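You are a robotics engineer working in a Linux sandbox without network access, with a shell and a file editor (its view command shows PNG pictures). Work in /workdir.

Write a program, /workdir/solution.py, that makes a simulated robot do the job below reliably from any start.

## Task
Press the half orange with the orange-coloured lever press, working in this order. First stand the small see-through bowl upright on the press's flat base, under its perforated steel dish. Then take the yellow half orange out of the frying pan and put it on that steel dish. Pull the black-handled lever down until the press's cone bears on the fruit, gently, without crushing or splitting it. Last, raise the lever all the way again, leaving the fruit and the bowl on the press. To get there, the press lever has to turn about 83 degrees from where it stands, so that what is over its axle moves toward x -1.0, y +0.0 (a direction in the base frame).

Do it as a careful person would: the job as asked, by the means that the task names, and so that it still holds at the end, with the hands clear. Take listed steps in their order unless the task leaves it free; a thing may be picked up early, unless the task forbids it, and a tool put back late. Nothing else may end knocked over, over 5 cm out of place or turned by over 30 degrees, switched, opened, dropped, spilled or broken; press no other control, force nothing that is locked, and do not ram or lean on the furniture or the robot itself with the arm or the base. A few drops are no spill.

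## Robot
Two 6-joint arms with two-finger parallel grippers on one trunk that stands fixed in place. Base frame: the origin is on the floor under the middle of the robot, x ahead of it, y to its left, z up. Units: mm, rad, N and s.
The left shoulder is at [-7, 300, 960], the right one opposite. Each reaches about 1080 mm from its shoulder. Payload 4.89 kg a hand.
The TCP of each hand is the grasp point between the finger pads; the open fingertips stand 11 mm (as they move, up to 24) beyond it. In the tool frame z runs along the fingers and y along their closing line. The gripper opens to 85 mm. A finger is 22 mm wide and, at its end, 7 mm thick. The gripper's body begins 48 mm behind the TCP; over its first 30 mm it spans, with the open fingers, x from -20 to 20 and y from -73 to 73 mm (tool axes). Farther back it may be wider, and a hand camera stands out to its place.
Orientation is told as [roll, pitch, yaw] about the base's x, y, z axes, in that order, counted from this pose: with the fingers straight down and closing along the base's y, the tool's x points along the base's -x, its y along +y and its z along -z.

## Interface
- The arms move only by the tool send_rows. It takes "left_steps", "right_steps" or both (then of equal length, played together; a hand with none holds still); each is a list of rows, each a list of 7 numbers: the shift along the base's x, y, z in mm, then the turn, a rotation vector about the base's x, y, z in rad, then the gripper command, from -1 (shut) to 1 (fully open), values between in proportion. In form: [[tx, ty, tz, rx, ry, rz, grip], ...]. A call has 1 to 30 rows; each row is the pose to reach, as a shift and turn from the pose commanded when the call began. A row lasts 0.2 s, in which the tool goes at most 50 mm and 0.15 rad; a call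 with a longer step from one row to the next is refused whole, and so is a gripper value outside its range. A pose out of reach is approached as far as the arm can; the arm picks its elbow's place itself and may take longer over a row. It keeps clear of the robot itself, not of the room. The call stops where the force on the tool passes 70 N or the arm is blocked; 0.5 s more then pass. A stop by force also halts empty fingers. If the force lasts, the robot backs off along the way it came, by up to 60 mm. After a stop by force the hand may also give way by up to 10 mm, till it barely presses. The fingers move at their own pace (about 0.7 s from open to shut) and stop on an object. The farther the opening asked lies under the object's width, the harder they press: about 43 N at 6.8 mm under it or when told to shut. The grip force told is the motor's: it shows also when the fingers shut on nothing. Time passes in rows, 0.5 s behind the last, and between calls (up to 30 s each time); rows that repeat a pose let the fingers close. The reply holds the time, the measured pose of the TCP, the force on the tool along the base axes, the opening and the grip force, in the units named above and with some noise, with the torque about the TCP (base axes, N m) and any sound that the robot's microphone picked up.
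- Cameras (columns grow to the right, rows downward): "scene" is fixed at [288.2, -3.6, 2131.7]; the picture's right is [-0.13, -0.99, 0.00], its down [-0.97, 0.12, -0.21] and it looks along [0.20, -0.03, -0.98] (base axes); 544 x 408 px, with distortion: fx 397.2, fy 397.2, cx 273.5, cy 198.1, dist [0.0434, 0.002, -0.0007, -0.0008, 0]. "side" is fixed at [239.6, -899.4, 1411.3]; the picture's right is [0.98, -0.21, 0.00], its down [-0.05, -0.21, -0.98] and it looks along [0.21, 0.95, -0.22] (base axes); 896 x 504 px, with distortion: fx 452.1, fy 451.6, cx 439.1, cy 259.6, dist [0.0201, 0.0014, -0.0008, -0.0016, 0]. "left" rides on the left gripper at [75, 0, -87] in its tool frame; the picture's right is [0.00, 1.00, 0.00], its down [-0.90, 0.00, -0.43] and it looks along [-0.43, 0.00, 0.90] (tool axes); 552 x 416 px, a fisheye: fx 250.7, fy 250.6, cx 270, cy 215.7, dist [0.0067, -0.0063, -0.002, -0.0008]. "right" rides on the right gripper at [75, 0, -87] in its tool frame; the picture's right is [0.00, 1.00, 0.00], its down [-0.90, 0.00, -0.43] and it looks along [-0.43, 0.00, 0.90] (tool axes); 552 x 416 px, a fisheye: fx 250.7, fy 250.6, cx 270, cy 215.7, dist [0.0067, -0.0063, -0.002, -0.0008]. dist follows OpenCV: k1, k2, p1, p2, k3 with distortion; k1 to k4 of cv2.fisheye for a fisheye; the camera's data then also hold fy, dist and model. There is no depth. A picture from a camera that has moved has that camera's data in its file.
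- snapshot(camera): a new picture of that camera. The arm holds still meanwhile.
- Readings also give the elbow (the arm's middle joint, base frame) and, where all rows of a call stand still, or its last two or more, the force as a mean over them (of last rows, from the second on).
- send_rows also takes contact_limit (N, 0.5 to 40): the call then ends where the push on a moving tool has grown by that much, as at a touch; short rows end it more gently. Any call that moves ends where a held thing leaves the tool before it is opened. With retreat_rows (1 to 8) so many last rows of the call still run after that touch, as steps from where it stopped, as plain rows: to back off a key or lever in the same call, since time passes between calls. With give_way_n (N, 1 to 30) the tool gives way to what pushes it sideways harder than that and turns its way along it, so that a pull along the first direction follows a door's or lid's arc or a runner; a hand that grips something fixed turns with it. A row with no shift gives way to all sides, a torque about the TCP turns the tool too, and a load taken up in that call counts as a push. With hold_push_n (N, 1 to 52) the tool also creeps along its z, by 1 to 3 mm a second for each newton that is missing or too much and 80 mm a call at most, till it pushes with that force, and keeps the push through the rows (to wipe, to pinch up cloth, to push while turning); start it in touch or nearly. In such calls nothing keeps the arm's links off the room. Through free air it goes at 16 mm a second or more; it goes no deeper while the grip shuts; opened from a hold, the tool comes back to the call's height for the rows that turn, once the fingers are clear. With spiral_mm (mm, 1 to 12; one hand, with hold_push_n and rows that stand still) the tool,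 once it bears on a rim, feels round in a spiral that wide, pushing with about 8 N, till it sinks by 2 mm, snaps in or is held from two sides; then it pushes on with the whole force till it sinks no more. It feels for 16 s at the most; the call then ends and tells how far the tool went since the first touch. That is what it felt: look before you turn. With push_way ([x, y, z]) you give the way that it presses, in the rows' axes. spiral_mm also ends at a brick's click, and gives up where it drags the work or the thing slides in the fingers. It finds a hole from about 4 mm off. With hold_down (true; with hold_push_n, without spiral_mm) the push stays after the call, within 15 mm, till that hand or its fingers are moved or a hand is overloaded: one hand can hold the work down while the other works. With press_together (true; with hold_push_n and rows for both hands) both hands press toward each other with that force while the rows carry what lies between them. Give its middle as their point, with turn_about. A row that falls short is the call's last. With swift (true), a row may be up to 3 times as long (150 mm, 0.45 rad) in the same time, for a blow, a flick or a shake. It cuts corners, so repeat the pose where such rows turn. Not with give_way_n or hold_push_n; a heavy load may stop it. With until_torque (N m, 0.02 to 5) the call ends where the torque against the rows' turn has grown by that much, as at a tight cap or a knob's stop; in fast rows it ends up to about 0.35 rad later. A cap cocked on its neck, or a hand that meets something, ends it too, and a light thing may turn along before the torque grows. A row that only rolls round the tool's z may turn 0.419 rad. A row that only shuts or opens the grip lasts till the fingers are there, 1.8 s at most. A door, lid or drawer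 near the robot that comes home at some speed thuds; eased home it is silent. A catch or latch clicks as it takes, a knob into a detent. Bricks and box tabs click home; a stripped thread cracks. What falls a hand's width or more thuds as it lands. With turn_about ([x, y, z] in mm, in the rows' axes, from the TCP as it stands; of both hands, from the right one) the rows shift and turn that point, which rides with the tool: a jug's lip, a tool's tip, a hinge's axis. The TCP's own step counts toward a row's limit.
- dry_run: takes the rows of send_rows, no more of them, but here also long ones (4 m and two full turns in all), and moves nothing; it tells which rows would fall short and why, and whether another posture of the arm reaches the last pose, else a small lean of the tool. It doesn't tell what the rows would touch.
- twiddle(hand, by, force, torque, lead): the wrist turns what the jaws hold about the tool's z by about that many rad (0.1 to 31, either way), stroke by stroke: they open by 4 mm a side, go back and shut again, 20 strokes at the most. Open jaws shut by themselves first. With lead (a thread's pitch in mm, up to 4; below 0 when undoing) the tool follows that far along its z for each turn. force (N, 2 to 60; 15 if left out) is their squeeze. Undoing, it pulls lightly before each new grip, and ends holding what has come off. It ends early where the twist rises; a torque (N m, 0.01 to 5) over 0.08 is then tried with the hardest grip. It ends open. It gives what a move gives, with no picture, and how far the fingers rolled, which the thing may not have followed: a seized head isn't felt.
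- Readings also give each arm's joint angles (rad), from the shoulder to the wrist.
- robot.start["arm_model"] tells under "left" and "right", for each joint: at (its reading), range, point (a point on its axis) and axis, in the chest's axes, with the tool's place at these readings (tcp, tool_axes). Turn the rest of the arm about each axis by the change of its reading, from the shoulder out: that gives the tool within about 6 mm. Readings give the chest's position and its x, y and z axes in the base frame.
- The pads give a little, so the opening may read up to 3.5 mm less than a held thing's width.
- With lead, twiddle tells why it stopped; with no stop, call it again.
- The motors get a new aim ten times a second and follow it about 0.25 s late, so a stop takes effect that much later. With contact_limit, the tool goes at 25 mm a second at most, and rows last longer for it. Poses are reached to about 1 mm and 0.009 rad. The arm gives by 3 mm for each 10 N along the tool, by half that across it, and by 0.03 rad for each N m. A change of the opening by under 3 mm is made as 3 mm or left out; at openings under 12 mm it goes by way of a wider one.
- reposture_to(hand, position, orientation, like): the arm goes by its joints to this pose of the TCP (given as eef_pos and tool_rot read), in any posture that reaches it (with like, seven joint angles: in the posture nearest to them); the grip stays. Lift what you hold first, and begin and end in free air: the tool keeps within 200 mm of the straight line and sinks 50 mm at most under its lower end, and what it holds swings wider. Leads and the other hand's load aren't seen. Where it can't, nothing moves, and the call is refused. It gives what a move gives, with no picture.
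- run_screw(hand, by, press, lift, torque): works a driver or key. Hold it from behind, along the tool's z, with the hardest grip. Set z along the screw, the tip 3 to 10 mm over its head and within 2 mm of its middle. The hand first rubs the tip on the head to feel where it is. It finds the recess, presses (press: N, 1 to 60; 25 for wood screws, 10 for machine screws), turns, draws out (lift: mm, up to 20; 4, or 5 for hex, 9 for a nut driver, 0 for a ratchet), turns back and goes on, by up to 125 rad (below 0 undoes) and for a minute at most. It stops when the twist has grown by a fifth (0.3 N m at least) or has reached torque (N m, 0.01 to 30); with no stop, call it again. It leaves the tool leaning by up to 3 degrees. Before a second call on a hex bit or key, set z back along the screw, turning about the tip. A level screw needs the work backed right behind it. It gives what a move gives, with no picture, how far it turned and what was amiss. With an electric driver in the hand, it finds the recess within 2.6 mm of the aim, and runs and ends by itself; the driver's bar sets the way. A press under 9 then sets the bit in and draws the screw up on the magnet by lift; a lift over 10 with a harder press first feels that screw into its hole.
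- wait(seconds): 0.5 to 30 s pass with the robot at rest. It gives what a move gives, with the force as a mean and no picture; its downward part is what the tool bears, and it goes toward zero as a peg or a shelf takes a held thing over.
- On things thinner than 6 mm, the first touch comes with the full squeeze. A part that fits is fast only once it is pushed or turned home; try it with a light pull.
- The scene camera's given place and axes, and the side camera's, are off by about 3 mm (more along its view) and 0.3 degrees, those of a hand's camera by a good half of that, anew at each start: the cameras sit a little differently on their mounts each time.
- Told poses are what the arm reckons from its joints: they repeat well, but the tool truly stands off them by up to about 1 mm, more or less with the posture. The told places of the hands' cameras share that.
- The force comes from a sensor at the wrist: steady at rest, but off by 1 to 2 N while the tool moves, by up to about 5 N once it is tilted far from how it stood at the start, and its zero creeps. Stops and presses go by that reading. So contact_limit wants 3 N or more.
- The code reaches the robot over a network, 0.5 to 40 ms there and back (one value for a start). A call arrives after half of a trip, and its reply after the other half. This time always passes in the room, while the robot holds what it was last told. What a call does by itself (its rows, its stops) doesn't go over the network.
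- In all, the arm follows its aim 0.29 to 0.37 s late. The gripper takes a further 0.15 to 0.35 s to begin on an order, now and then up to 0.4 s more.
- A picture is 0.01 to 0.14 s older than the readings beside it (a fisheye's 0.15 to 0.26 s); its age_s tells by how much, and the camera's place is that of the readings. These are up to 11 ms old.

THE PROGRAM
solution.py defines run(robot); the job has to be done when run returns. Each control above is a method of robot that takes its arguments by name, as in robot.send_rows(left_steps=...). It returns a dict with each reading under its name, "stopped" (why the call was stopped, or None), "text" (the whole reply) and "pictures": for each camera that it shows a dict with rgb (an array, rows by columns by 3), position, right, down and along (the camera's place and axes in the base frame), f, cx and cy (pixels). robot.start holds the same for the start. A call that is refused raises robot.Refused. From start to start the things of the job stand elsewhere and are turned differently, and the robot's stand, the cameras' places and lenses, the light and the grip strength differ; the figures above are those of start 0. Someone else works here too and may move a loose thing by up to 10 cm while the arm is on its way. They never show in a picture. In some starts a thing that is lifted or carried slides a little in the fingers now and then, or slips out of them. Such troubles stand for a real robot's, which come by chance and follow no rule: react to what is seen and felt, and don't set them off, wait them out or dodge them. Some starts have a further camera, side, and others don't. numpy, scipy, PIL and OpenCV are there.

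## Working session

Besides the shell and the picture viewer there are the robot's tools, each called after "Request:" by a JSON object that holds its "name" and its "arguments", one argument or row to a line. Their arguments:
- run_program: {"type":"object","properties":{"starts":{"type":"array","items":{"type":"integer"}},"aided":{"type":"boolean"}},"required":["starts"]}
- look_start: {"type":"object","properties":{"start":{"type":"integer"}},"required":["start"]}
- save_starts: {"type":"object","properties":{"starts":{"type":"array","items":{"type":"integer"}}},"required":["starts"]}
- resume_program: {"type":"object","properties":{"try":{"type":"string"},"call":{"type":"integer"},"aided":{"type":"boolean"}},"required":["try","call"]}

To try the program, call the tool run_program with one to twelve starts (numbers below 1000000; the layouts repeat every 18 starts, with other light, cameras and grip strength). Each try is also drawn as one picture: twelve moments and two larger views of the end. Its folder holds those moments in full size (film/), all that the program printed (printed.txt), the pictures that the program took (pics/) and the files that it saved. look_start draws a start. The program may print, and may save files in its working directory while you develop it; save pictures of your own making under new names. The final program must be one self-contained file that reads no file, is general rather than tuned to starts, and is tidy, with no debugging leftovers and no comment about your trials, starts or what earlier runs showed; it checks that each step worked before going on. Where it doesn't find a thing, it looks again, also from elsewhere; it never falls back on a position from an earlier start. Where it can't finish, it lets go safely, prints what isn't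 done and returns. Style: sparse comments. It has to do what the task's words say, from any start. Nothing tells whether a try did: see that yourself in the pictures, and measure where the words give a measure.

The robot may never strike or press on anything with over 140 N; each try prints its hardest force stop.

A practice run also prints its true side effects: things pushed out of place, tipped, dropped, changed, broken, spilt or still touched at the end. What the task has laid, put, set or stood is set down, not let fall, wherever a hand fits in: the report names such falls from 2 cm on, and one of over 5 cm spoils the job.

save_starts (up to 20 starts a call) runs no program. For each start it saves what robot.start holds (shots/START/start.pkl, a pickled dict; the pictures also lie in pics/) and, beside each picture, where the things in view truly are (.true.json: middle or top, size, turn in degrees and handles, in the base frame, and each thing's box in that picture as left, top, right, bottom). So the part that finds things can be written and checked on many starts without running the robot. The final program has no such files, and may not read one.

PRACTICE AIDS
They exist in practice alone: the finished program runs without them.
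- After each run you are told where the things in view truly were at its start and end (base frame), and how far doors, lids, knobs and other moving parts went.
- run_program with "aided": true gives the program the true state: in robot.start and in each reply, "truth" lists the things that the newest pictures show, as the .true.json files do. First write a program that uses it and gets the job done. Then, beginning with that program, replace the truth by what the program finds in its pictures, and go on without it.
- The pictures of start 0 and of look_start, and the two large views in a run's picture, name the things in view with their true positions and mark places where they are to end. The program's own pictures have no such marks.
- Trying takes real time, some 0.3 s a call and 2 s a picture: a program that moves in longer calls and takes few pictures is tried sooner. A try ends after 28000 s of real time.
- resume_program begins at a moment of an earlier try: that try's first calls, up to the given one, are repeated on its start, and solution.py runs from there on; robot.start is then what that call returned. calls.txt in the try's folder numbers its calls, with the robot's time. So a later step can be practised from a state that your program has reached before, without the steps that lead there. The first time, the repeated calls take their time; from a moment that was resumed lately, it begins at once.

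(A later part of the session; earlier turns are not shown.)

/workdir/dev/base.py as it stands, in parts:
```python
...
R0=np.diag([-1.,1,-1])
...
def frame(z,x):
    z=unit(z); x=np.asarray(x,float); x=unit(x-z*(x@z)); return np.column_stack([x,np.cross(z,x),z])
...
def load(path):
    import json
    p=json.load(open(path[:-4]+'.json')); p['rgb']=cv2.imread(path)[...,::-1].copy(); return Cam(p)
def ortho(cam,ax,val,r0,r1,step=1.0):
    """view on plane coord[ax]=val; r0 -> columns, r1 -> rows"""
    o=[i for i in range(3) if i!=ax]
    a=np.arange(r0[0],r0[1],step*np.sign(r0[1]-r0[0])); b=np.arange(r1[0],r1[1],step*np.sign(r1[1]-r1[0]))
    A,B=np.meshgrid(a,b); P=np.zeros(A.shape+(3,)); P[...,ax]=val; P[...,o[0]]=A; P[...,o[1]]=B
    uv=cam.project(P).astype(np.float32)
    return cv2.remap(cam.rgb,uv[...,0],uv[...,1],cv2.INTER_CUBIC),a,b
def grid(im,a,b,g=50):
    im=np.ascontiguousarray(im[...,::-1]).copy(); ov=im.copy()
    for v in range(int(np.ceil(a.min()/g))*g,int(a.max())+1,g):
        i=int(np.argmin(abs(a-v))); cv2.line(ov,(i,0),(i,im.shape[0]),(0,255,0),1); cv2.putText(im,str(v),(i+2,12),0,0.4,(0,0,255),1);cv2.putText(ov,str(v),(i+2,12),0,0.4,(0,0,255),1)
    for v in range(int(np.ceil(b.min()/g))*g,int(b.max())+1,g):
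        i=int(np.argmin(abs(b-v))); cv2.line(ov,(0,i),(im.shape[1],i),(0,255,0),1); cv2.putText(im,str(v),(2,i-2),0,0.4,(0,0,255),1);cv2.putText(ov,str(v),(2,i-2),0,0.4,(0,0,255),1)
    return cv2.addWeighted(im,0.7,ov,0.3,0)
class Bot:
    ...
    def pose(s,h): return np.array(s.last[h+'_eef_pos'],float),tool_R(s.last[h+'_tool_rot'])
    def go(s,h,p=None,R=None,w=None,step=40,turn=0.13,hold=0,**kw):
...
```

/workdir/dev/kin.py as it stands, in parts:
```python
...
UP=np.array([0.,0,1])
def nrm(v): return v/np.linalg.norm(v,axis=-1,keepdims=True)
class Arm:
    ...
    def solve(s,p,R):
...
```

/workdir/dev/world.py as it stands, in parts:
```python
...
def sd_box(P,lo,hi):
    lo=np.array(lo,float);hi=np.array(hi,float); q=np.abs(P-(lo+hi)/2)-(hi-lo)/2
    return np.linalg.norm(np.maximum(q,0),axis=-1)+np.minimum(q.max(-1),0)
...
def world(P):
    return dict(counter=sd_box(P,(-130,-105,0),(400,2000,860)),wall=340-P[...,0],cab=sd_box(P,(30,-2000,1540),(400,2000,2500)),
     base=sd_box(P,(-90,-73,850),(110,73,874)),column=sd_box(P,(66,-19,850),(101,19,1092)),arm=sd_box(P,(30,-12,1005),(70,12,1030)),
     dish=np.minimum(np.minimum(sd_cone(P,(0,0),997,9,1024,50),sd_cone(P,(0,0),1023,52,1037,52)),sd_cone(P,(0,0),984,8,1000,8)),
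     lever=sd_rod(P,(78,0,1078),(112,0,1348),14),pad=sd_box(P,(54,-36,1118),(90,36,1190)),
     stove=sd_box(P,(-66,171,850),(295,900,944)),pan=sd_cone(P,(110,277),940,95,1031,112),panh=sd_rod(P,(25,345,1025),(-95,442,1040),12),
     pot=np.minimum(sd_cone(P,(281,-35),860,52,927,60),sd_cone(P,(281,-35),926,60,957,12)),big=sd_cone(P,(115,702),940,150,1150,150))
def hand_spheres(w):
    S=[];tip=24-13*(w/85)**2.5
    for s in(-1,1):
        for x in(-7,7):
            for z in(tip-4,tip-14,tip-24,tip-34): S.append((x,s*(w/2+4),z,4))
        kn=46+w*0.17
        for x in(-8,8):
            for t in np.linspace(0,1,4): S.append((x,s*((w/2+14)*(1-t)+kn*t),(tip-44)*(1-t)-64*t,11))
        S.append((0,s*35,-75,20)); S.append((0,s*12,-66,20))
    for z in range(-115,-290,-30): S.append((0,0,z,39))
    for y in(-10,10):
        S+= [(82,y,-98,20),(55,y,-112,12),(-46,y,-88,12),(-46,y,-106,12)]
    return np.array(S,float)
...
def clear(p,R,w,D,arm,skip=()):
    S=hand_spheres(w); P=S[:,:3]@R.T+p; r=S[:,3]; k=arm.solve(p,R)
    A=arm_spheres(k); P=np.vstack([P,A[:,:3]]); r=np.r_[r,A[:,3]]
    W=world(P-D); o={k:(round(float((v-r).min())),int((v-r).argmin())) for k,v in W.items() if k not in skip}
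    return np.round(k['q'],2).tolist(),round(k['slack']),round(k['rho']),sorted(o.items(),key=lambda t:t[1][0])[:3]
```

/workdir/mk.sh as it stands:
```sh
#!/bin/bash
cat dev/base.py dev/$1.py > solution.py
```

View /workdir/v/a.jpg

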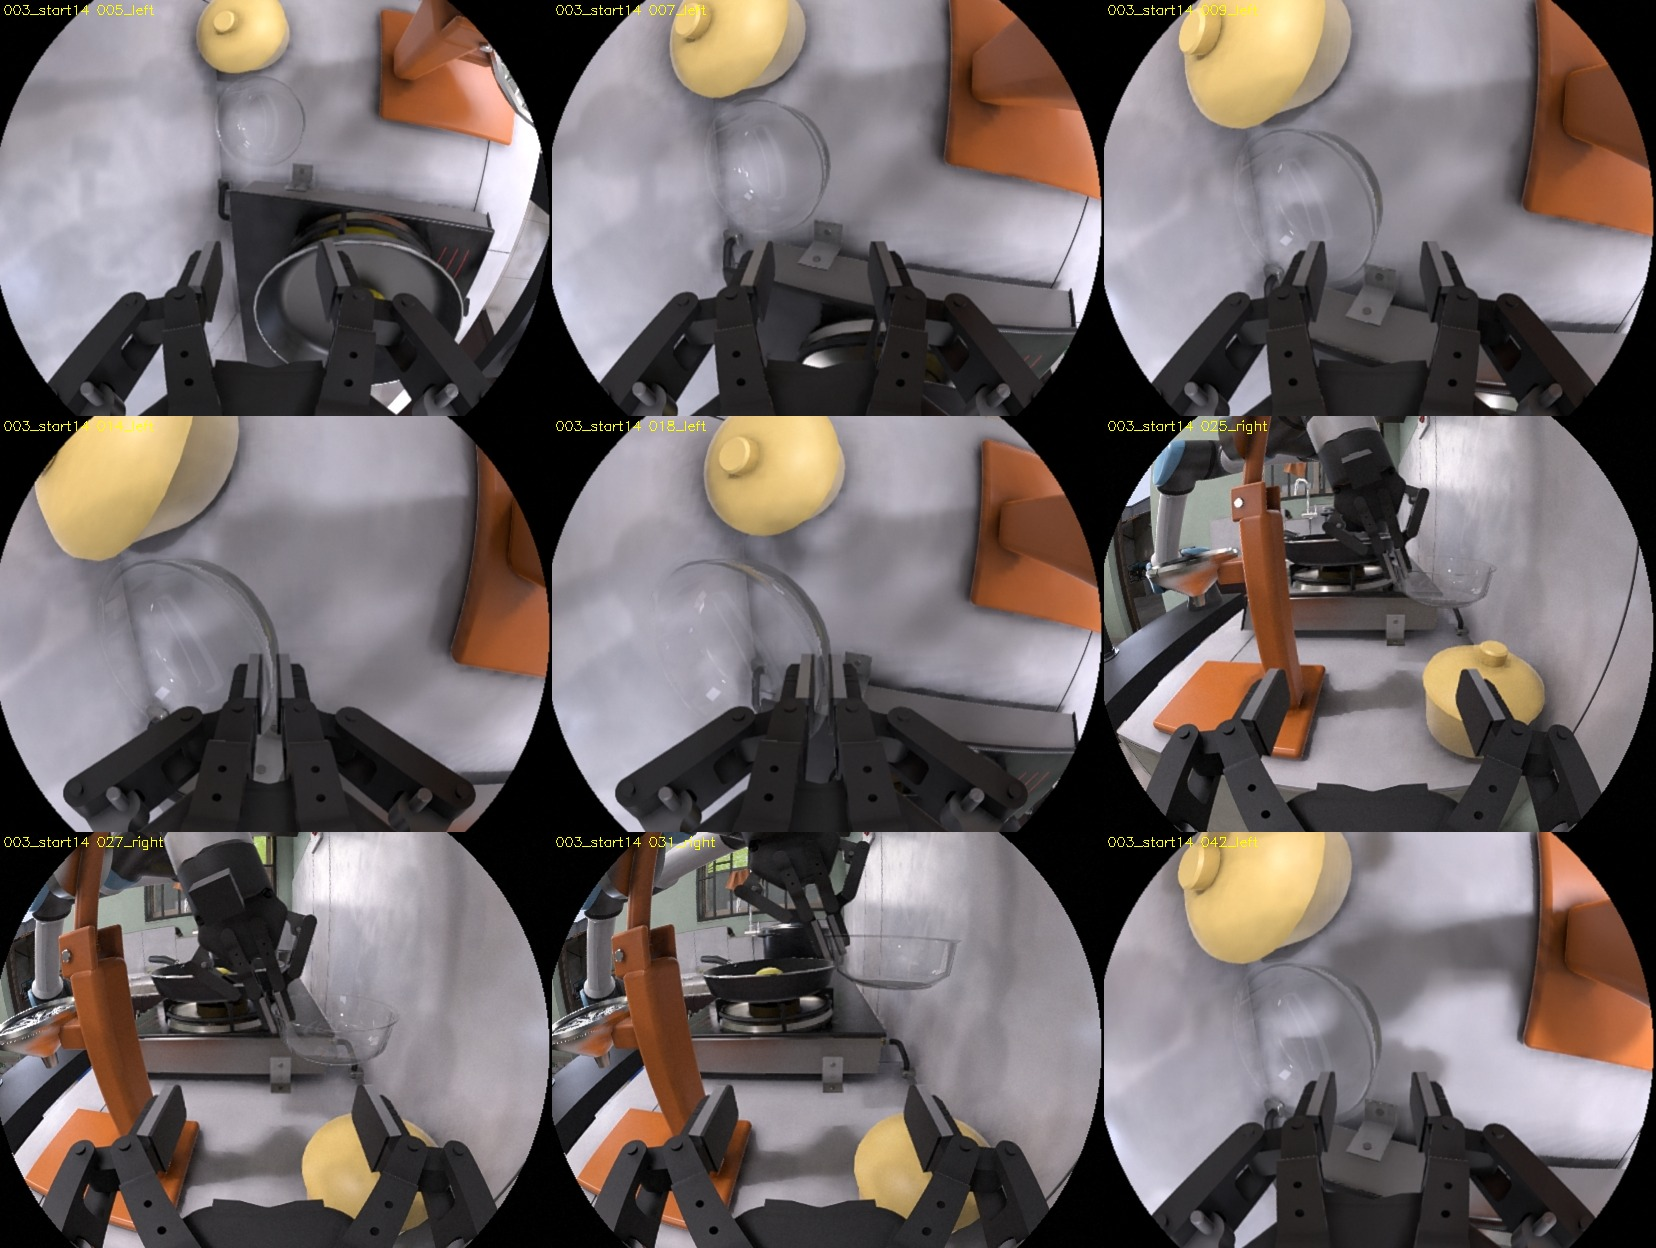

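```bash
cd /workdir/dev; python3 -c "
from base import *
P='../runs/003_start14/pics/'
c=load(P+'031_right.png'); im,a,b=ortho(c,1,-72,(660,900),(1180,1010),0.3); A=grid(im,a-744.4,b-1077.8,20)
c=load(P+'025_right.png'); im,a,b=ortho(c,1,-72,(660,900),(1110,940),0.3); B=grid(im,a-743.6,b-1007.2,20)
cv2.imwrite('../v/a.png',np.hstack([A,B]))
"
```

```text
(no output)
```

View /workdir/v/a.png

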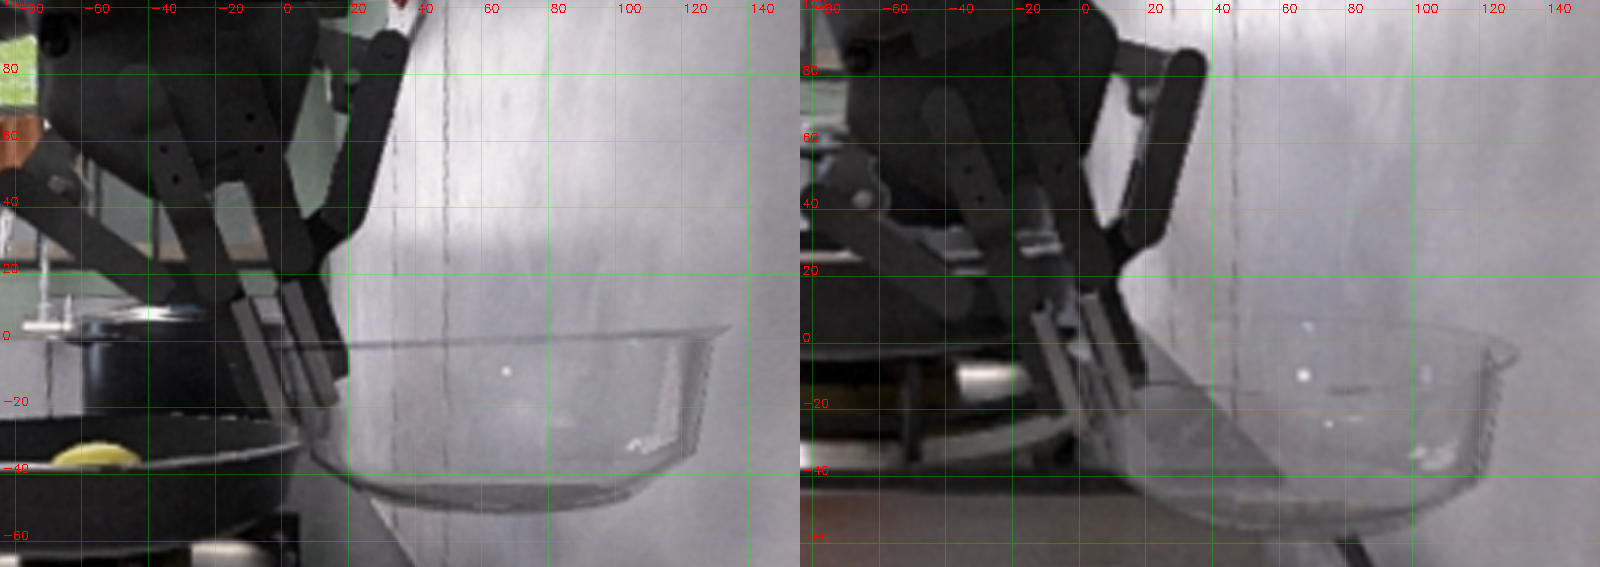

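```bash
cd /workdir/dev; python3 - <<'E'
s=open('world.py').read()
s=s.replace("kn=46+w*0.17","kn=48+w*0.16").replace("(tip-44)*(1-t)-64*t,11","(tip-44)*(1-t)-(72-w*0.12)*t,10")
open('world.py','w').write(s)
E
cat > s1.py <<'E'
from world import *
st=pickle.load(open('../shots/0/start.pkl','rb')); L=Arm(st,'left')
def grasp(c,al,phi,side,th=21):
    al,phi,th=np.radians([al,phi,th]); o=np.array([np.cos(al),np.sin(al),0]); t=np.cross(UP,o)
    z0=-o*np.sin(th)-UP*np.cos(th); z=z0*np.cos(phi)-t*np.sin(phi)
    x=side*(t*np.cos(phi)+z0*np.sin(phi))
    return np.array(c)+o*61,frame(z,x)
D=np.array([540,-160,0.])
bowls=[(247,111),(233,105),(223,106),(285,109),(208,105),(239,97),(265,88),(200,60),(185,100),(275,95),(180,20)]
def sc(p,R,w,skip=('counter','base')):
    q,sl,rho,c=clear(p,R,w,D,L,skip); 
    if abs(q[5])>3 or q[4]<.3 or q[4]>2.8: return -99
    return c[0][1][0]
for side in(1,-1):
  for phi in(-30,-15,0,15,30):
    out=[]
    for b in bowls:
        r=[]
        for al in range(90,330,10):
            p,R=grasp(D+[*b,907],al,phi,side); r.append((min(sc(p-R[:,2]*s,R,40) for s in(0,25,50)),al))
        out.append(max(r))
    r=[]
    for al in range(90,330,10):
        p,R=grasp(D+[-5,0,921],al,phi,side); r.append((min(sc(p-R[:,2]*s,R,25) for s in(0,5)),al))
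    print(side,phi,'place',max(r),[a for c,a in r if c>10],'pick',out)
E
python3 s1.py
```

```text
1 -30 place (9, 240) [] pick [(-18, 310), (-16, 320), (-17, 320), (-27, 150), (-19, 320), (-22, 320), (-26, 140), (-23, 110), (-21, 320), (-26, 150), (4, 110)]
1 -15 place (1, 210) [] pick [(6, 210), (6, 210), (6, 210), (6, 210), (-4, 210), (4, 200), (4, 200), (-16, 170), (-11, 190), (4, 200), (6, 90)]
1 0 place (-2, 200) [] pick [(5, 190), (-1, 190), (-5, 190), (11, 190), (-11, 280), (-5, 180), (12, 180), (-7, 150), (-8, 170), (19, 180), (5, 90)]
1 15 place (1, 180) [] pick [(-5, 250), (-2, 250), (-3, 260), (10, 160), (2, 260), (-2, 250), (5, 150), (-3, 260), (7, 270), (7, 150), (7, 260)]
1 30 place (9, 160) [] pick [(-14, 150), (-18, 150), (-17, 150), (-21, 140), (-17, 150), (-19, 140), (-19, 140), (-6, 230), (-9, 150), (-20, 140), (1, 240)]
-1 -30 place (9, 240) [] pick [(-13, 320), (-15, 320), (-17, 320), (-19, 300), (-19, 320), (-18, 320), (-18, 310), (-23, 110), (-21, 320), (-15, 310), (4, 110)]
-1 -15 place (1, 210) [] pick [(-12, 220), (-10, 320), (-11, 320), (-10, 220), (-5, 210), (-5, 210), (-5, 210), (-11, 190), (-2, 210), (-1, 210), (6, 90)]
-1 0 place (-2, 200) [] pick [(-16, 270), (-15, 270), (-14, 280), (-7, 200), (-11, 280), (-13, 190), (-15, 190), (-13, 280), (-10, 290), (-5, 190), (5, 90)]
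-1 15 place (1, 180) [] pick [(-4, 250), (3, 250), (-3, 260), (-8, 230), (6, 260), (-2, 250), (-10, 240), (7, 260), (8, 270), (-9, 140), (18, 270)]
-1 30 place (9, 160) [] pick [(-2, 230), (3, 230), (0, 230), (-8, 220), (5, 240), (-2, 230), (-5, 220), (4, 240), (4, 250), (-10, 220), (5, 250)]
```

```bash
cd /workdir/dev; python3 - <<'E'
s=open('world.py').read()
s=s.replace("column=sd_box(P,(66,-19,850),(101,19,1092))","column=np.minimum(sd_box(P,(72,-13,850),(95,13,1060))-4,sd_box(P,(64,-18,1053),(100,18,1091)))")
s=s.replace("(82,y,-98,20),(55,y,-112,12),(-46,y,-88,12),(-46,y,-106,12)","(86,y*.8,-93,14),(74,y*.8,-101,14),(55,y*.5,-112,9),(-44,y*.8,-87,11),(-44,y*.8,-106,11)")
s=s.replace("range(-115,-290,-30)","range(-125,-290,-20)")
open('world.py','w').write(s)
E
cat > s2.py <<'E'
from world import *
import itertools
st=pickle.load(open('../shots/0/start.pkl','rb')); L=Arm(st,'left')
def grasp(c,al,phi,side,th=21):
    al,phi,th=np.radians([al,phi,th]); o=np.array([np.cos(al),np.sin(al),0]); t=np.cross(UP,o)
    z0=-o*np.sin(th)-UP*np.cos(th); z=z0*np.cos(phi)-t*np.sin(phi)
    x=side*(t*np.cos(phi)+z0*np.sin(phi))
    return np.array(c)+o*59-UP*6,frame(z,x)
D=np.array([540,-160,0.])
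def vclear(p,R,w,skip=('counter','base','big','cab','panh'),extra=None):
    S=hand_spheres(w); P=np.einsum('nij,sj->nsi',R,S[:,:3])+p[:,None]; r=S[:,3]; k=L.solve(p,R)
    u=np.linspace(0,1,6)[None,:,None]; A=[];ra=[]
    for a,b,rr in((k['w1']+nrm(k['w1']-k['w2'])*22,k['w2'],42),(k['w2']+nrm(k['w2']-k['wc'])*22,k['wc'],41)):
        A.append(a[:,None]+u*(b-a)[:,None]); ra+=[rr]*6
    P=np.concatenate([P]+A,1); r=np.r_[r,ra]
    W=world((P-D).astype(np.float32)); c=np.min([(v-r).min(1) for n,v in W.items() if n not in skip],0)
    q=k['q']; c[(abs(q[:,5])>3)|(q[:,4]<.3)|(q[:,4]>2.8)]=-99
    return c
if __name__=='__main__':
  bowls=[(247,111),(233,105),(223,106),(285,109),(208,105),(239,97),(265,88),(200,60),(185,100),(275,95),(180,20)]
  for th in(20,12,5):
    for side in(1,-1):
      out=[]
      for b in bowls:
        O=list(itertools.product(range(140,300,10),range(-20,31,5)))
        G=[grasp(D+[*b,907],al,phi,side,th) for al,phi in O]; p=np.array([g[0] for g in G]);R=np.array([g[1] for g in G])
        c=np.min([vclear(p-R[:,:,2]*s,R,36) for s in(0,25,50)],0); i=c.argmax(); out.append((round(c[i]),*O[i]))
      print(th,side,out)
  for side in(1,-1):
   for phi in range(-30,31,10):
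    G=[grasp(D+[-8,0,921],al,phi,side,19) for al in range(130,260,10)]; p=np.array([g[0] for g in G]);R=np.array([g[1] for g in G])
    print(side,phi,np.round(vclear(p+[0,0,5],R,20)))
E
python3 s2.py
```

```text
20 1 [(15, 200, -10), (17, 200, -10), (11, 200, -10), (19, 190, -5), (4, 210, -15), (17, 190, -5), (15, 180, -5), (1, 140, 10), (7, 270, 15), (23, 180, 0), (16, 230, 30)]
20 -1 [(6, 240, 20), (2, 250, 15), (7, 250, 20), (2, 210, -10), (6, 260, 15), (3, 240, 20), (0, 140, 20), (6, 250, 20), (7, 210, -15), (3, 210, -15), (21, 250, 25)]
12 1 [(25, 210, -10), (19, 210, -15), (17, 210, -15), (39, 200, -5), (19, 210, -15), (24, 200, -10), (34, 190, -5), (6, 140, 0), (11, 270, 15), (34, 200, -10), (3, 240, 25)]
12 -1 [(12, 240, 15), (13, 240, 20), (12, 250, 15), (17, 230, -15), (17, 250, 20), (7, 240, 20), (12, 150, 15), (6, 230, 30), (11, 270, 15), (18, 220, -15), (16, 250, 25)]
5 1 [(38, 220, -10), (29, 210, -5), (25, 210, -5), (42, 180, 5), (22, 210, -10), (35, 200, -5), (42, 210, -10), (14, 190, -10), (17, 210, -10), (46, 210, -10), (-2, 270, 15)]
5 -1 [(24, 230, -5), (21, 240, 15), (20, 240, 20), (31, 210, 5), (17, 250, 15), (19, 230, -20), (24, 220, -10), (12, 260, 15), (16, 260, 20), (29, 220, -5), (18, 140, -15)]
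1 -30 [  8.   9.  10.  10.  11.  11.  12.  12.  12.  12. -99.  12.  12.]
1 -20 [  3.   4.   4.   5.   5.   6.   6.   6.   6. -99. -99.   6.   5.]
1 -10 [  1.   2.   2.   3.   3.   3.   3.   3.   3. -99.   2.   2.   1.]
1 0 [  1.   1.   1.   2.   2.   2.   2.   2.   1. -99.   1.   1.   0.]
1 10 [  2.   3.   3.   3.   3.   3.   3.   3. -99. -99.   1.   1. -21.]
1 20 [  6.   6.   6.   6.   6.   6.   5.   5. -99. -99. -12. -36. -52.]
1 30 [ 12.  12.  12.  12.  12.  11.  11. -99. -99. -21. -48. -49. -42.]
-1 -30 [ 8.  9. 10. 10. 11. 11. 12. 12. 12. 12. 12. 12. 12.]
-1 -20 [3. 4. 4. 5. 5. 6. 6. 6. 6. 6. 6. 6. 5.]
-1 -10 [1. 2. 2. 3. 3. 3. 3. 3. 3. 3. 2. 2. 1.]
-1 0 [1. 1. 1. 2. 2. 2. 2. 2. 1. 1. 1. 1. 0.]
-1 10 [  2.   3.   3.   3.   3.   3.   3.   3.   2.   2.   1.   1. -21.]
-1 20 [  6.   6.   6.   6.   6.   6.   5.   5.   4.   4. -12. -36. -52.]
-1 30 [ 12.  12.  12.  12.  12.  11.  11.  10.   7. -21. -48. -49. -42.]
```

```bash
cd /workdir/dev; cat > s3.py <<'E'
from s2 import *
import sys
def bowl_pts():
    a=np.linspace(0,2*np.pi,20,endpoint=False)
    return np.vstack([np.c_[r*np.cos(a),r*np.sin(a),0*a+z] for r,z in((61,-3),(56,-30),(41,-44))])
B=bowl_pts()
def bclear(c):
    W=world((c[:,None]+B-D).astype(np.float32)); return np.min([v.min(1)-3 for n,v in W.items() if n not in('counter','big','cab')],0)
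phi,side=float(sys.argv[1]),int(sys.argv[2])
for lift in(25,60,100,140,190):
  row=[]
  for x in(260,230,200,170,140,110,80,50,20,-20,-60):
    O=list(itertools.product(range(80,170,5),range(90,300,10),(10,19,28)))
    G=[grasp(D+[x,y,907+lift],al,phi,side,th) for y,al,th in O]; p=np.array([g[0] for g in G]);R=np.array([g[1] for g in G])
    c=np.minimum(vclear(p,R,8),np.repeat(bclear(np.array([D+[x,y,907+lift] for y in range(80,170,5)])),63)); i=c.argmax(); row.append((round(c[i]),*O[i]))
  print(lift,row)
E
python3 s3.py -10 1; python3 s3.py 0 -1
```

```text
25 [(9, 95, 170, 10), (12, 95, 190, 10), (17, 90, 200, 10), (7, 100, 210, 10), (-3, 100, 180, 10), (-5, 90, 160, 28), (10, 95, 160, 28), (11, 90, 150, 10), (11, 80, 140, 10), (11, 80, 140, 10), (11, 80, 120, 10)]
60 [(16, 95, 180, 10), (19, 90, 190, 10), (17, 95, 200, 10), (7, 105, 210, 10), (8, 80, 170, 19), (12, 100, 180, 10), (14, 95, 170, 10), (17, 95, 160, 10), (22, 90, 140, 19), (25, 85, 130, 10), (32, 80, 120, 10)]
100 [(16, 80, 100, 19), (40, 85, 190, 10), (24, 100, 200, 10), (15, 90, 160, 28), (19, 90, 160, 28), (12, 90, 150, 10), (14, 95, 140, 10), (15, 100, 130, 10), (15, 110, 120, 10), (18, 120, 100, 10), (21, 115, 90, 10)]
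140 [(16, 80, 100, 19), (41, 80, 100, 10), (33, 80, 90, 10), (23, 85, 150, 28), (19, 90, 140, 10), (13, 95, 130, 10), (12, 100, 120, 10), (8, 110, 110, 10), (9, 120, 100, 10), (21, 135, 90, 10), (41, 145, 90, 10)]
190 [(16, 80, 100, 19), (46, 80, 100, 19), (54, 85, 130, 28), (40, 95, 90, 19), (28, 100, 90, 10), (23, 105, 90, 10), (24, 110, 90, 10), (27, 115, 90, 10), (30, 120, 90, 10), (39, 135, 90, 10), (55, 145, 90, 10)]
25 [(9, 95, 150, 10), (6, 100, 290, 10), (7, 95, 290, 10), (-1, 95, 190, 28), (-1, 100, 190, 19), (-1, 105, 180, 28), (11, 95, 170, 28), (11, 90, 160, 28), (11, 80, 150, 10), (11, 80, 130, 10), (11, 80, 120, 10)]
60 [(16, 95, 200, 10), (17, 95, 290, 19), (17, 80, 290, 28), (6, 100, 190, 10), (8, 100, 190, 10), (6, 105, 180, 10), (12, 100, 170, 28), (17, 95, 170, 28), (22, 90, 150, 28), (25, 85, 140, 10), (32, 80, 120, 10)]
100 [(16, 80, 120, 10), (42, 85, 170, 10), (30, 85, 160, 10), (31, 80, 160, 28), (19, 90, 150, 10), (12, 90, 140, 10), (14, 95, 140, 10), (15, 100, 130, 10), (15, 110, 110, 10), (18, 120, 100, 10), (21, 115, 90, 10)]
140 [(16, 80, 110, 28), (46, 85, 160, 10), (38, 80, 150, 10), (32, 80, 150, 19), (19, 90, 140, 10), (13, 95, 130, 10), (12, 100, 120, 10), (8, 110, 110, 10), (9, 120, 100, 10), (21, 135, 90, 10), (41, 145, 90, 10)]
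190 [(16, 80, 110, 28), (46, 80, 110, 28), (54, 85, 140, 28), (40, 95, 90, 28), (28, 100, 90, 10), (23, 105, 90, 10), (24, 110, 90, 10), (27, 115, 90, 10), (30, 120, 90, 10), (39, 135, 90, 10), (55, 145, 90, 10)]
```

```bash
cd /workdir/dev; cat > s4.py <<'E'
from world import *
st=pickle.load(open('../shots/0/start.pkl','rb')); A=Arm(st,'right')
def lever(D,ang,a,b,r=240):
    e=np.radians(ang+2.9); u=np.array([-np.cos(e),0,np.sin(e)]); t=np.array([np.sin(e),0,np.cos(e)]); n=np.array([0,1.,0])
    a,b=np.radians([a,b]); z=(n*np.cos(a)+t*np.sin(a))*np.cos(b)-u*np.sin(b)
    return D+[75,0,1078]+u*r,frame(z,u)
for a0,b0,a1,b1 in((0,25,0,25),(25,0,25,0),(35,0,35,0),(0,25,25,0),(20,20,20,20),(25,10,25,10),(0,25,0,-20),(20,15,20,15)):
    o=[]
    for D in([490,-110,0],[490,-160,0],[590,-110,0],[540,-210,0],[640,-160,0]):
        D=np.array(D,float); Q=[];rho=[];cl=[];sl=[]
        for s in np.linspace(0,1,20):
            p,R=lever(D,95-s*88,a0+(a1-a0)*s,b0+(b1-b0)*s); q,slack,r,c=clear(p,R,85,D,A,('lever','pad')); Q.append(q);rho.append(r);cl.append(c[0][1][0]);sl.append(slack)
        Q=np.array(Q); o.append((float(Q[:,4].min()),float(Q[:,3].min()),float(Q[:,2].max()),round(float(np.abs(np.diff(np.unwrap(Q,axis=0),axis=0)).max()),2),min(rho),min(sl),min(cl)))
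    print(a0,b0,a1,b1,o)
E
python3 s4.py
```

```text
0 25 0 25 [(0.16, 1.1, 2.84, 0.42, 191, 156, 46), (0.22, 0.36, 2.44, 0.27, 173, 144, 29), (0.27, 1.05, 2.56, 0.26, 283, 85, 49), (0.28, 0.46, 2.37, 0.21, 218, 99, 16), (0.15, 0.8, 2.51, 0.34, 320, 39, 37)]
25 0 25 0 [(0.31, -0.59, 2.29, 0.15, 260, 327, 89), (0.18, -1.07, 2.34, 0.22, 248, 340, 89), (0.34, -0.67, 2.01, 0.14, 356, 239, 89), (0.1, -1.23, 2.21, 0.34, 294, 277, 89), (0.26, -0.85, 1.88, 0.17, 396, 202, 89)]
35 0 35 0 [(0.54, 3.38, 2.35, 0.14, 254, 348, 83), (0.38, -0.64, 2.37, 0.17, 236, 360, 83), (0.56, 3.34, 2.07, 0.13, 346, 263, 83), (0.29, -0.88, 2.24, 0.2, 278, 325, 83), (0.46, -0.63, 1.93, 0.15, 383, 228, 83)]
0 25 25 0 [(0.1, -0.77, 2.33, 0.64, 250, 156, 46), (0.08, -0.48, 2.34, 0.69, 238, 144, 29), (0.16, -0.69, 2.09, 0.42, 346, 85, 49), (0.17, -0.29, 2.21, 0.41, 286, 99, 16), (0.06, -0.9, 2.02, 0.92, 387, 39, 37)]
20 20 20 20 [(0.28, 2.11, 2.58, 0.24, 198, 267, 76), (0.04, -0.88, 2.52, 1.13, 179, 262, 76), (0.36, 2.12, 2.34, 0.19, 290, 194, 76), (0.04, -0.36, 2.39, 1.01, 223, 218, 76), (0.23, 1.91, 2.18, 0.23, 326, 156, 76)]
25 10 25 10 [(0.31, 2.74, 2.42, 0.18, 226, 318, 105), (0.13, -0.92, 2.45, 0.33, 210, 325, 105), (0.36, 2.74, 2.17, 0.16, 320, 237, 105), (0.06, -1.02, 2.32, 0.71, 256, 285, 105), (0.25, 2.57, 2.0, 0.19, 358, 203, 105)]
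0 25 0 -20 [(0.15, -0.03, 2.05, 0.37, 340, 156, 46), (0.27, 0.02, 2.08, 0.26, 333, 144, 29), (0.12, -0.07, 1.79, 0.44, 438, 85, 49), (0.34, 0.05, 1.96, 0.22, 384, 99, 16), (0.19, -0.03, 1.66, 0.31, 483, 39, 37)]
20 15 20 15 [(0.23, 2.3, 2.48, 0.23, 212, 289, 99), (0.04, -1.01, 2.47, 1.04, 196, 285, 99), (0.3, 2.32, 2.24, 0.18, 306, 213, 99), (0.04, -0.39, 2.34, 0.94, 242, 237, 99), (0.19, 2.09, 2.05, 0.24, 344, 175, 99)]
```

```bash
cd /workdir/dev; sed -i "s/A=Arm(st,'right')/A=Arm(st,'left')/; s/n=np.array(\[0,1.,0\])/n=np.array([0,-1.,0])/; s/^for a0,b0,a1,b1 in.*/for a0,b0,a1,b1 in((0,0,0,0),(15,0,15,0),(25,0,25,0),(15,10,15,10),(20,10,0,10),(20,0,0,0)):/" s4.py; python3 s4.py; python3 - <<'E'
exec(open('s4.py').read().split('for a0')[0])
for ang in(95,70,40,10):
  for D in([490,-110,0],[640,-160,0]):
    D=np.array(D,float); p,R=lever(D,ang,15,0); print(ang,clear(p,R,85,D,A,('lever','pad')))
E
```

```text
0 0 0 0 [(0.27, 3.42, 2.19, 0.09, 394, 169, -5), (0.35, 3.39, 2.08, 0.09, 432, 145, -7), (0.23, 3.26, 1.97, 0.09, 468, 84, -1), (0.39, 3.25, 1.87, 0.09, 502, 80, -8), (0.28, 3.05, 1.75, 0.15, 538, 20, -4)]
15 0 15 0 [(0.58, 3.4, 2.09, 0.08, 392, 218, -23), (0.66, 3.38, 1.98, 0.07, 431, 191, -26), (0.51, 3.29, 1.84, 0.08, 464, 137, -18), (0.7, 3.28, 1.76, 0.07, 501, 125, -27), (0.55, 3.16, 1.62, 0.08, 534, 72, -21)]
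25 0 25 0 [(0.74, 3.4, 2.05, 0.09, 395, 239, -52), (0.83, 3.38, 1.94, 0.08, 435, 211, -56), (0.66, 3.3, 1.82, 0.09, 463, 162, -47), (0.84, 3.29, 1.71, 0.08, 505, 145, -57), (0.69, 3.19, 1.59, 0.09, 534, 97, -49)]
15 10 15 10 [(0.59, 2.99, 2.2, 0.1, 370, 215, 7), (0.66, 3.01, 2.08, 0.09, 411, 187, -1), (0.54, 2.87, 1.99, 0.09, 436, 139, 17), (0.7, 2.93, 1.87, 0.09, 480, 123, -2), (0.59, 2.77, 1.77, 0.1, 507, 75, 13)]
20 10 0 10 [(0.69, 3.03, 2.27, 0.09, 370, 223, 23), (0.77, 3.04, 2.15, 0.09, 410, 195, 21), (0.59, 2.92, 2.07, 0.09, 438, 148, 27), (0.81, 2.96, 1.94, 0.09, 480, 131, 21), (0.64, 2.83, 1.86, 0.09, 509, 84, 25)]
20 0 0 0 [(0.47, 3.4, 2.19, 0.12, 394, 230, -6), (0.58, 3.38, 2.08, 0.11, 432, 202, -7), (0.37, 3.29, 1.97, 0.13, 468, 150, -4), (0.61, 3.29, 1.87, 0.11, 502, 136, -8), (0.43, 3.18, 1.75, 0.12, 538, 86, -5)]
95 ([0.32, 0.4, 1.5, 3.4, 0.58, -3.06], 218, 560, [('cab', (121, 50)), ('pan', (131, 75)), ('panh', (147, 64))])
95 ([0.32, 0.8, 0.85, 3.16, 0.58, -3.06], 72, 715, [('cab', (121, 50)), ('pan', (131, 75)), ('panh', (140, 61))])
70 ([0.38, 0.29, 1.75, 3.74, 0.64, 2.96], 293, 477, [('panh', (103, 64)), ('pan', (104, 75)), ('cab', (155, 45))])
70 ([0.37, 0.63, 1.23, 3.56, 0.62, 2.96], 149, 628, [('panh', (103, 64)), ('pan', (104, 75)), ('cab', (155, 45))])
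40 ([0.47, 0.31, 2.0, 4.19, 0.67, 2.58], 374, 412, [('panh', (26, 65)), ('pan', (48, 64)), ('stove', (101, 75))])
40 ([0.43, 0.6, 1.53, 4.03, 0.63, 2.6], 227, 557, [('panh', (26, 65)), ('pan', (50, 64)), ('stove', (101, 75))])
10 ([0.51, 0.55, 2.09, 4.66, 0.62, 2.18], 404, 392, [('stove', (-11, 64)), ('panh', (22, 65)), ('pan', (37, 64))])
10 ([0.45, 0.76, 1.62, 4.44, 0.57, 2.23], 252, 534, [('stove', (-9, 64)), ('panh', (20, 65)), ('pan', (40, 64))])
```

```bash
cd /workdir/dev; cat > s5.py <<'E'
from world import *
import itertools
st=pickle.load(open('../shots/0/start.pkl','rb'))
def lever(D,ang,a,b,sg,cam,r=225):
    e=np.radians(ang+2.9); u=np.array([-np.cos(e),0,np.sin(e)]); t=np.array([np.sin(e),0,np.cos(e)]); n=np.array([0,sg,0.])
    a,b=np.radians([a,b]); z=(n*np.cos(a)+t*np.sin(a))*np.cos(b)-u*np.sin(b)
    return D+[75,0,1078]+u*r,frame(z,u*cam)
def vcl(A,p,R,D):
    S=hand_spheres(60); P=np.einsum('nij,sj->nsi',R,S[:,:3])+p[:,None]; r=S[:,3]; k=A.solve(p,R)
    u=np.linspace(0,1,6)[None,:,None]; X=[];ra=[]
    for a,b,rr in((k['el'],k['w1'],48),(k['w1']+nrm(k['w1']-k['w2'])*22,k['w2'],42),(k['w2']+nrm(k['w2']-k['wc'])*22,k['wc'],41)):
        X.append(a[:,None]+u*(b-a)[:,None]); ra+=[rr]*6
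    P=np.concatenate([P]+X,1); r=np.r_[r,ra]; W=world(P-D)
    return np.min([(v-r).min() for n,v in W.items() if n not in('lever','pad')]),k
for h,sg in(('right',1),('left',-1)):
  A=Arm(st,h); res=[]
  for a0,b0,a1,b1 in itertools.product((-15,0,15,30),(0,15,25,35),(-30,-15,0,15,30),(-15,0,15,30,45)):
    m=[]
    for D in([490,-110,0],[490,-160,0],[540,-210,0],[640,-160,0],[590,-110,0]):
        D=np.array(D,float); G=[lever(D,95-s*88,a0+(a1-a0)*s,b0+(b1-b0)*s,sg,1) for s in np.linspace(0,1,10)]
        c,k=vcl(A,np.array([g[0] for g in G]),np.array([g[1] for g in G]),D); q=k['q']
        m.append([q[:,4].min(),min((q[:,3]+1.15).min(),(4.76-q[:,3]).min()),c,k['rho'].min(),k['slack'].min(),2.86-q[:,2].max(),3.05-abs(q[:,5]).max(),-np.abs(np.diff(q,axis=0)).max()])
    m=np.min(m,0); res.append((min(m[0]/.5,m[1]/.4,m[2]/50,(m[3]-134)/120,m[4]/40,m[5]/.4,2+m[7]*3),(a0,b0,a1,b1),np.round(m,2).tolist()))
  for r in sorted(res,reverse=True)[:6]: print(h,r)
E
python3 s5.py
```

```text
right (np.float64(0.6996421354454745), (15, 25, -30, 15), [0.35, 2.02, 71.64, 248.51, 127.68, 0.46, 1.04, -0.33])
right (np.float64(0.6179672534213415), (0, 25, -30, 15), [0.43, 1.91, 30.9, 248.51, 50.46, 0.46, 1.63, -0.23])
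right (np.float64(0.6179672534213415), (0, 25, -30, 0), [0.37, 1.75, 30.9, 308.32, 50.46, 0.65, 1.63, -0.26])
right (np.float64(0.6179672534213415), (0, 25, -30, -15), [0.32, 1.55, 30.9, 369.68, 50.46, 0.84, 1.63, -0.36])
right (np.float64(0.5982524452068173), (15, 35, -30, 15), [0.42, 2.16, 29.91, 248.51, 93.12, 0.46, 1.08, -0.31])
right (np.float64(0.5982524452068173), (15, 35, -30, 0), [0.32, 1.85, 29.91, 308.32, 93.12, 0.65, 1.08, -0.42])
left (np.float64(1.4141484929134833), (30, 15, -15, 30), [0.76, 1.13, 93.37, 370.48, 100.59, 0.58, -0.02, -0.2])
left (np.float64(1.3932621677199009), (30, 15, 0, 30), [0.85, 0.7, 79.16, 359.84, 100.59, 0.56, -0.02, -0.18])
left (np.float64(1.392340721835101), (30, 15, -15, 45), [0.82, 1.11, 91.92, 383.29, 100.59, 0.62, -0.02, -0.2])
left (np.float64(1.3811907721156123), (30, 25, 0, 30), [0.92, 0.7, 69.06, 359.84, 77.31, 0.56, 0.08, -0.2])
left (np.float64(1.3811907721156123), (30, 25, -15, 30), [0.85, 1.13, 69.06, 370.48, 77.31, 0.58, 0.08, -0.19])
left (np.float64(1.3811907721156123), (30, 25, -30, 45), [0.86, 1.45, 69.06, 400.93, 77.31, 0.68, 0.08, -0.2])
```

```bash
cd /workdir/dev; python3 - <<'E'
exec(open('s5.py').read().split('for h,sg')[0])
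A=Arm(st,'left')
for a,b in itertools.product((0,10,20),(20,25,30,35)):
    m=[]
    for D in([490,-110,0],[490,-160,0],[540,-210,0],[640,-160,0],[590,-110,0]):
        D=np.array(D,float); G=[lever(D,97-s*92,a,b,-1,-1) for s in np.linspace(0,1,10)]
        c,k=vcl(A,np.array([g[0] for g in G]),np.array([g[1] for g in G]),D); q=k['q']
        m.append([q[:,4].min(),min((q[:,3]+1.15).min(),(4.76-q[:,3]).min()),c,k['rho'].min(),k['slack'].min(),2.86-q[:,2].max(),3.05-abs(q[:,5]).max(),-np.abs(np.diff(q,axis=0)).max()])
    print(a,b,np.round(np.min(m,0),2).tolist())
E
cat > ex3.py <<'E'
def run(robot):
    b=Bot(robot); np.set_printoptions(suppress=True,precision=1)
    def T(n,r=None): return {t['name']:t for t in (r or b.last)['truth']}.get(n)
    D=np.array(T('press dish')['top'])*[1,1,0]; O=np.array(T('orange half')['centre'])
    def rep(tag,cam='right'):
        r=robot.snapshot(camera=cam); t=T('orange half',r); l=T('press lever',r); L=b.last
        print(tag,L['clock'],b.pose('left')[0]-D,'w',L['left_width'],L['left_gripper_force'],'F',L.get('left_mean force',L['left_contact_force']),L['left_wrist_torque'],'or',t and (np.array(t['centre'])-D,t['tilt'],t['foot_top_z']),'lev',l and l['now'])
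    b.go('right',D+[-180,-200,1250]);b.go('right',D+[-30,-200,1080],frame([0,1,0],[0,0,1])); b.go('right',D+[-30,-150,1030])
    R=frame([np.sin(.17),0,-np.cos(.17)],[-1,0,0])
    b.go('left',D+[-100,200,1200]); b.go('left',[O[0],O[1],1100],R); rep('a','left')
    b.go('left',[O[0]-3,O[1],1025]); rep('b','left')
    b.go('left',[O[0]-3,O[1],1010],contact_limit=5); rep('c','left')
    for w in(70,66,63): b.go('left',w=w,hold=4); rep('w%d'%w,'left')
    b.go('left',[O[0]-3,O[1],1085],hold=2); rep('d','left')
    b.go('left',D+[-20,130,1085]); b.go('left',D+[-3,0,1075],hold=2); rep('e');rep('e','left')
    b.go('left',D+[-3,0,1040],contact_limit=4,step=5); rep('f')
    b.go('left',w=78,hold=4); rep('g')
    b.go('left',D+[-20,0,1130]); rep('h');rep('h','left')
    def lever(ang,back=0,r=230,a=10,bb=25):
        e=np.radians(ang+2.9); u=np.array([-np.cos(e),0,np.sin(e)]); t=np.array([np.sin(e),0,np.cos(e)]); n=np.array([0,-1,0.])
        a,bb=np.radians([a,bb]); z=(n*np.cos(a)+t*np.sin(a))*np.cos(bb)-u*np.sin(bb)
        return D+[75,0,1078]+u*r-z*(back-3),frame(z,-u)
    b.go('left',D+[-60,120,1200],R0,w=70); b.go('left',*lever(95,100)); rep('i','left'); print(b.last['left_joint angles'])
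    b.go('left',*lever(95,30)); b.go('left',*lever(95),contact_limit=5); rep('j','left')
    b.go('left',w=34,hold=4); rep('k','left')
    for ang in(90,85,80,70,60,50,40,30,25,20): b.go('left',*lever(ang),step=10,hold=3); rep('L%d'%ang)
    f0=np.array(b.last['left_mean force'])
    for ang in np.arange(19,0,-1):
        b.go('left',*lever(ang),step=2,hold=3); rep('L%d'%ang)
        if b.last['left_mean force'][2]-f0[2]>14: break
    for ang in(15,20,30,40,50,60,70,80,90,93,95,96,97):
        b.go('left',*lever(ang),step=10,hold=3); rep('U%d'%ang)
    b.go('left',*lever(95),w=70,hold=3); b.go('left',*lever(95,100)); rep('end'); b.last=robot.wait(seconds=3); rep('end')
E
cd ..; ./mk.sh ex3
```

```text
0 20 [0.39, 0.62, 47.6, 362.62, 30.78, 0.56, 1.56, -0.28]
0 25 [0.46, 0.63, 66.1, 359.29, 15.65, 0.55, 1.56, -0.37]
0 30 [0.54, 0.65, 55.51, 358.99, -1.28, 0.55, 1.56, -0.66]
0 35 [0.62, 0.66, 34.54, 361.74, -19.02, 0.56, 1.56, -0.54]
10 20 [0.52, 0.33, 28.34, 362.56, 52.49, 0.6, 1.73, -0.25]
10 25 [0.58, 0.36, 44.65, 359.58, 39.33, 0.59, 1.71, -0.28]
10 30 [0.64, 0.4, 53.6, 359.62, 23.37, 0.58, 1.7, -0.35]
10 35 [0.71, 0.43, 33.35, 362.65, 5.57, 0.59, 1.7, -0.5]
20 20 [0.69, 0.1, 8.31, 367.94, 69.46, 0.65, 1.85, -0.25]
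20 25 [0.73, 0.14, 26.24, 365.86, 56.5, 0.63, 1.83, -0.27]
20 30 [0.78, 0.19, 42.83, 366.1, 40.86, 0.62, 1.81, -0.3]
20 35 [0.83, 0.23, 26.59, 369.22, 23.15, 0.63, 1.8, -0.37]
```

Request:
{"name": "run_program", "arguments": {
  "starts": [0],
  "aided": true
}}

```text
start 0: the program ran to its end; ended at 127 s after 126 calls; force stops 0; side effects: orange half was dropped, not set down; orange half was let fall 19 cm into its place; picture: runs/004_start0/film.png
truly, at the start (base frame, mm): clear bowl middle [787.0, -49.0, 883.0], turned 98.0 degrees; press foot top [535.0, -160.0, 874.0], turned -90.0 degrees; orange half middle [650.0, 115.0, 1005.0], turned 0.0 degrees; press dish top [540.0, -160.0, 1032.0], turned -90.0 degrees; press lever middle [627.0, -160.0, 1221.0], turned to 95.0 degrees (shut 0.0, open 95.0); ginger root middle [663.0, -289.0, 1574.0], turned 60.0 degrees; steel plate middle [700.0, -300.0, 1570.0], turned 0.0 degrees; yellow-rimmed sieve middle [700.0, -334.0, 1610.0], turned -90.0 degrees
truly, at the end (base frame, mm): clear bowl middle [787.0, -49.0, 883.0], turned 98.0 degrees; press foot top [535.0, -160.0, 874.0], turned -90.0 degrees; orange half middle [532.0, -98.0, 890.0], turned -1.0 degrees; press dish top [540.0, -160.0, 1032.0], turned -90.0 degrees; press lever middle [627.0, -160.0, 1221.0], turned to 94.9 degrees (shut 0.0, open 95.0); citrus press middle [555.0, -160.0, 976.0], turned -90.0 degrees; ginger root middle [663.0, -289.0, 1574.0], turned 60.0 degrees; steel plate middle [700.0, -300.0, 1570.0], turned 0.0 degrees; salt bowl lid middle [822.0, -195.0, 939.0], turned 0.0 degrees; yellow-rimmed sieve middle [700.0, -334.0, 1610.0], turned -90.0 degrees; salt bowl middle [822.0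, -195.0, 891.0], turned 0.0 degrees; frying pan middle [592.0, 162.0, 1016.0], turned 141.0 degrees
truly, parts that move: press lever turns from 0 (shut) to 95 (open) degrees: 95 at the start, 0.3 to 95 on the way, 94.9 at the end; right stove knob turns from 0 (shut) to 160 (open) degrees: 0 at the start, 0 to 0 on the way, 0 at the end
., 890.]), 0, [874.0, 907.0]) lev 2.4
L2 92.8 [-153.    -2.5 1097.8] w 34.4 0.8 F [-0.79, 3.13, 0.16] [0.24, 0.16, 0.0] or (array([ -8.,  62., 890.]), 0, [874.0, 907.0]) lev 1.3
L1 94.5 [-153.1   -3.6 1094.4] w 34.4 1.2 F [-1.13, 3.82, -0.36] [0.2, 0.15, -0.04] or (array([ -8.,  62., 890.]), 0, [874.0, 907.0]) lev 0.3
U15 97.0 [-142.5   -2.5 1148.4] w 34.4 1.9 F [-1.38, 1.13, -2.48] [0.07, 0.14, -0.04] or (array([ -8.,  62., 890.]), 0, [874.0, 907.0]) lev 14.3
U20 99.0 [-135.6   -2.6 1167.1] w 34.4 1.4 F [-1.7, 2.46, -2.15] [0.12, 0.14, 0.02] or (array([ -8.,  62., 890.]), 0, [874.0, 907.0]) lev 19.3
U30 101.3 [-117.    -3.1 1202.9] w 34.4 1.8 F [-1.78, 1.37, -2.02] [0.04, 0.14, -0.02] or (array([ -8.,  62., 890.]), 0, [874.0, 907.0]) lev 29.4
U40 103.4 [ -92.4   -2.3 1234.4] w 34.4 1.1 F [-2.68, 1.04, -1.41] [-0.01, 0.09, 0.04] or (array([ -8.,  62., 890.]), 0, [874.0, 907.0]) lev 39.5
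U50 105.5 [ -62.3   -2.8 1260.4] w 34.4 1.3 F [-2.79, 1.08, -1.42] [-0.07, 0.04, 0.06] or (array([ -8.,  62., 890.]), 0, [874.0, 907.0]) lev 49.4
U60 107.7 [ -29.2   -2.6 1281.7] w 34.4 1.1 F [-3.16, 1.25, -0.58] [-0.03, 0.05, 0.12] or (array([ -8.,  62., 890.]), 0, [874.0, 907.0]) lev 59.3
U70 110.0 [   8.6   -2.4 1297.5] w 34.4 0.7 F [-2.96, 1.49, -0.06] [-0.08, -0.01, 0.13] or (array([ -8.,  62., 890.]), 0, [874.0, 907.0]) lev 69.6
U80 112.1 [  47.    -2.4 1305.2] w 34.4 0.7 F [-2.63, 1.33, -0.18] [-0.13, -0.04, 0.18] or (array([ -8.,  62., 890.]), 0, [874.0, 907.0]) lev 79.4
U90 114.4 [  87.1   -3.2 1305.8] w 34.0 0.5 F [-2.72, 1.95, 0.52] [-0.08, -0.05, 0.25] or (array([ -8.,  62., 890.]), 0, [874.0, 907.0]) lev 89.4
U93 116.2 [  99.1   -2.7 1305.9] w 34.4 1.2 F [-2.55, 1.97, -0.2] [-0.15, -0.07, 0.26] or (array([ -8.,  62., 890.]), 0, [874.0, 907.0]) lev 92.5
U95 117.7 [ 106.9   -2.3 1304.3] w 34.0 0.1 F [-2.21, 1.62, -0.29] [-0.21, -0.08, 0.23] or (array([ -8.,  62., 890.]), 0, [874.0, 907.0]) lev 94.5
U96 119.2 [ 109.6   -3.  1304.5] w 34.7 2.5 F [-5.39, 3.0, 0.11] [-0.18, -0.03, 0.22] or (array([ -8.,  62., 890.]), 0, [874.0, 907.0]) lev 95.0
U97 120.7 [ 113.3   -3.5 1304.6] w 35.3 3.9 F [-9.82, 2.2, 0.63] [-0.2, 0.0, 0.23] or (array([ -8.,  62., 891.]), 0, [875.0, 908.0]) lev 95.0
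end 123.7 [  96.4   86.  1348.3] w 70.0 0.0 F [-1.7, 1.7, -0.1] [-0.12, -0.08, 0.22] or (array([ -8.,  62., 890.]), 0, [874.0, 907.0]) lev 94.9
end 127.3 [  96.7   86.2 1348.2] w 70.0 0.1 F [-1.68, 1.8, -0.1] [-0.12, -0.07, 0.2] or (array([ -8.,  62., 890.]), 0, [874.0, 907.0]) lev 94.9
```

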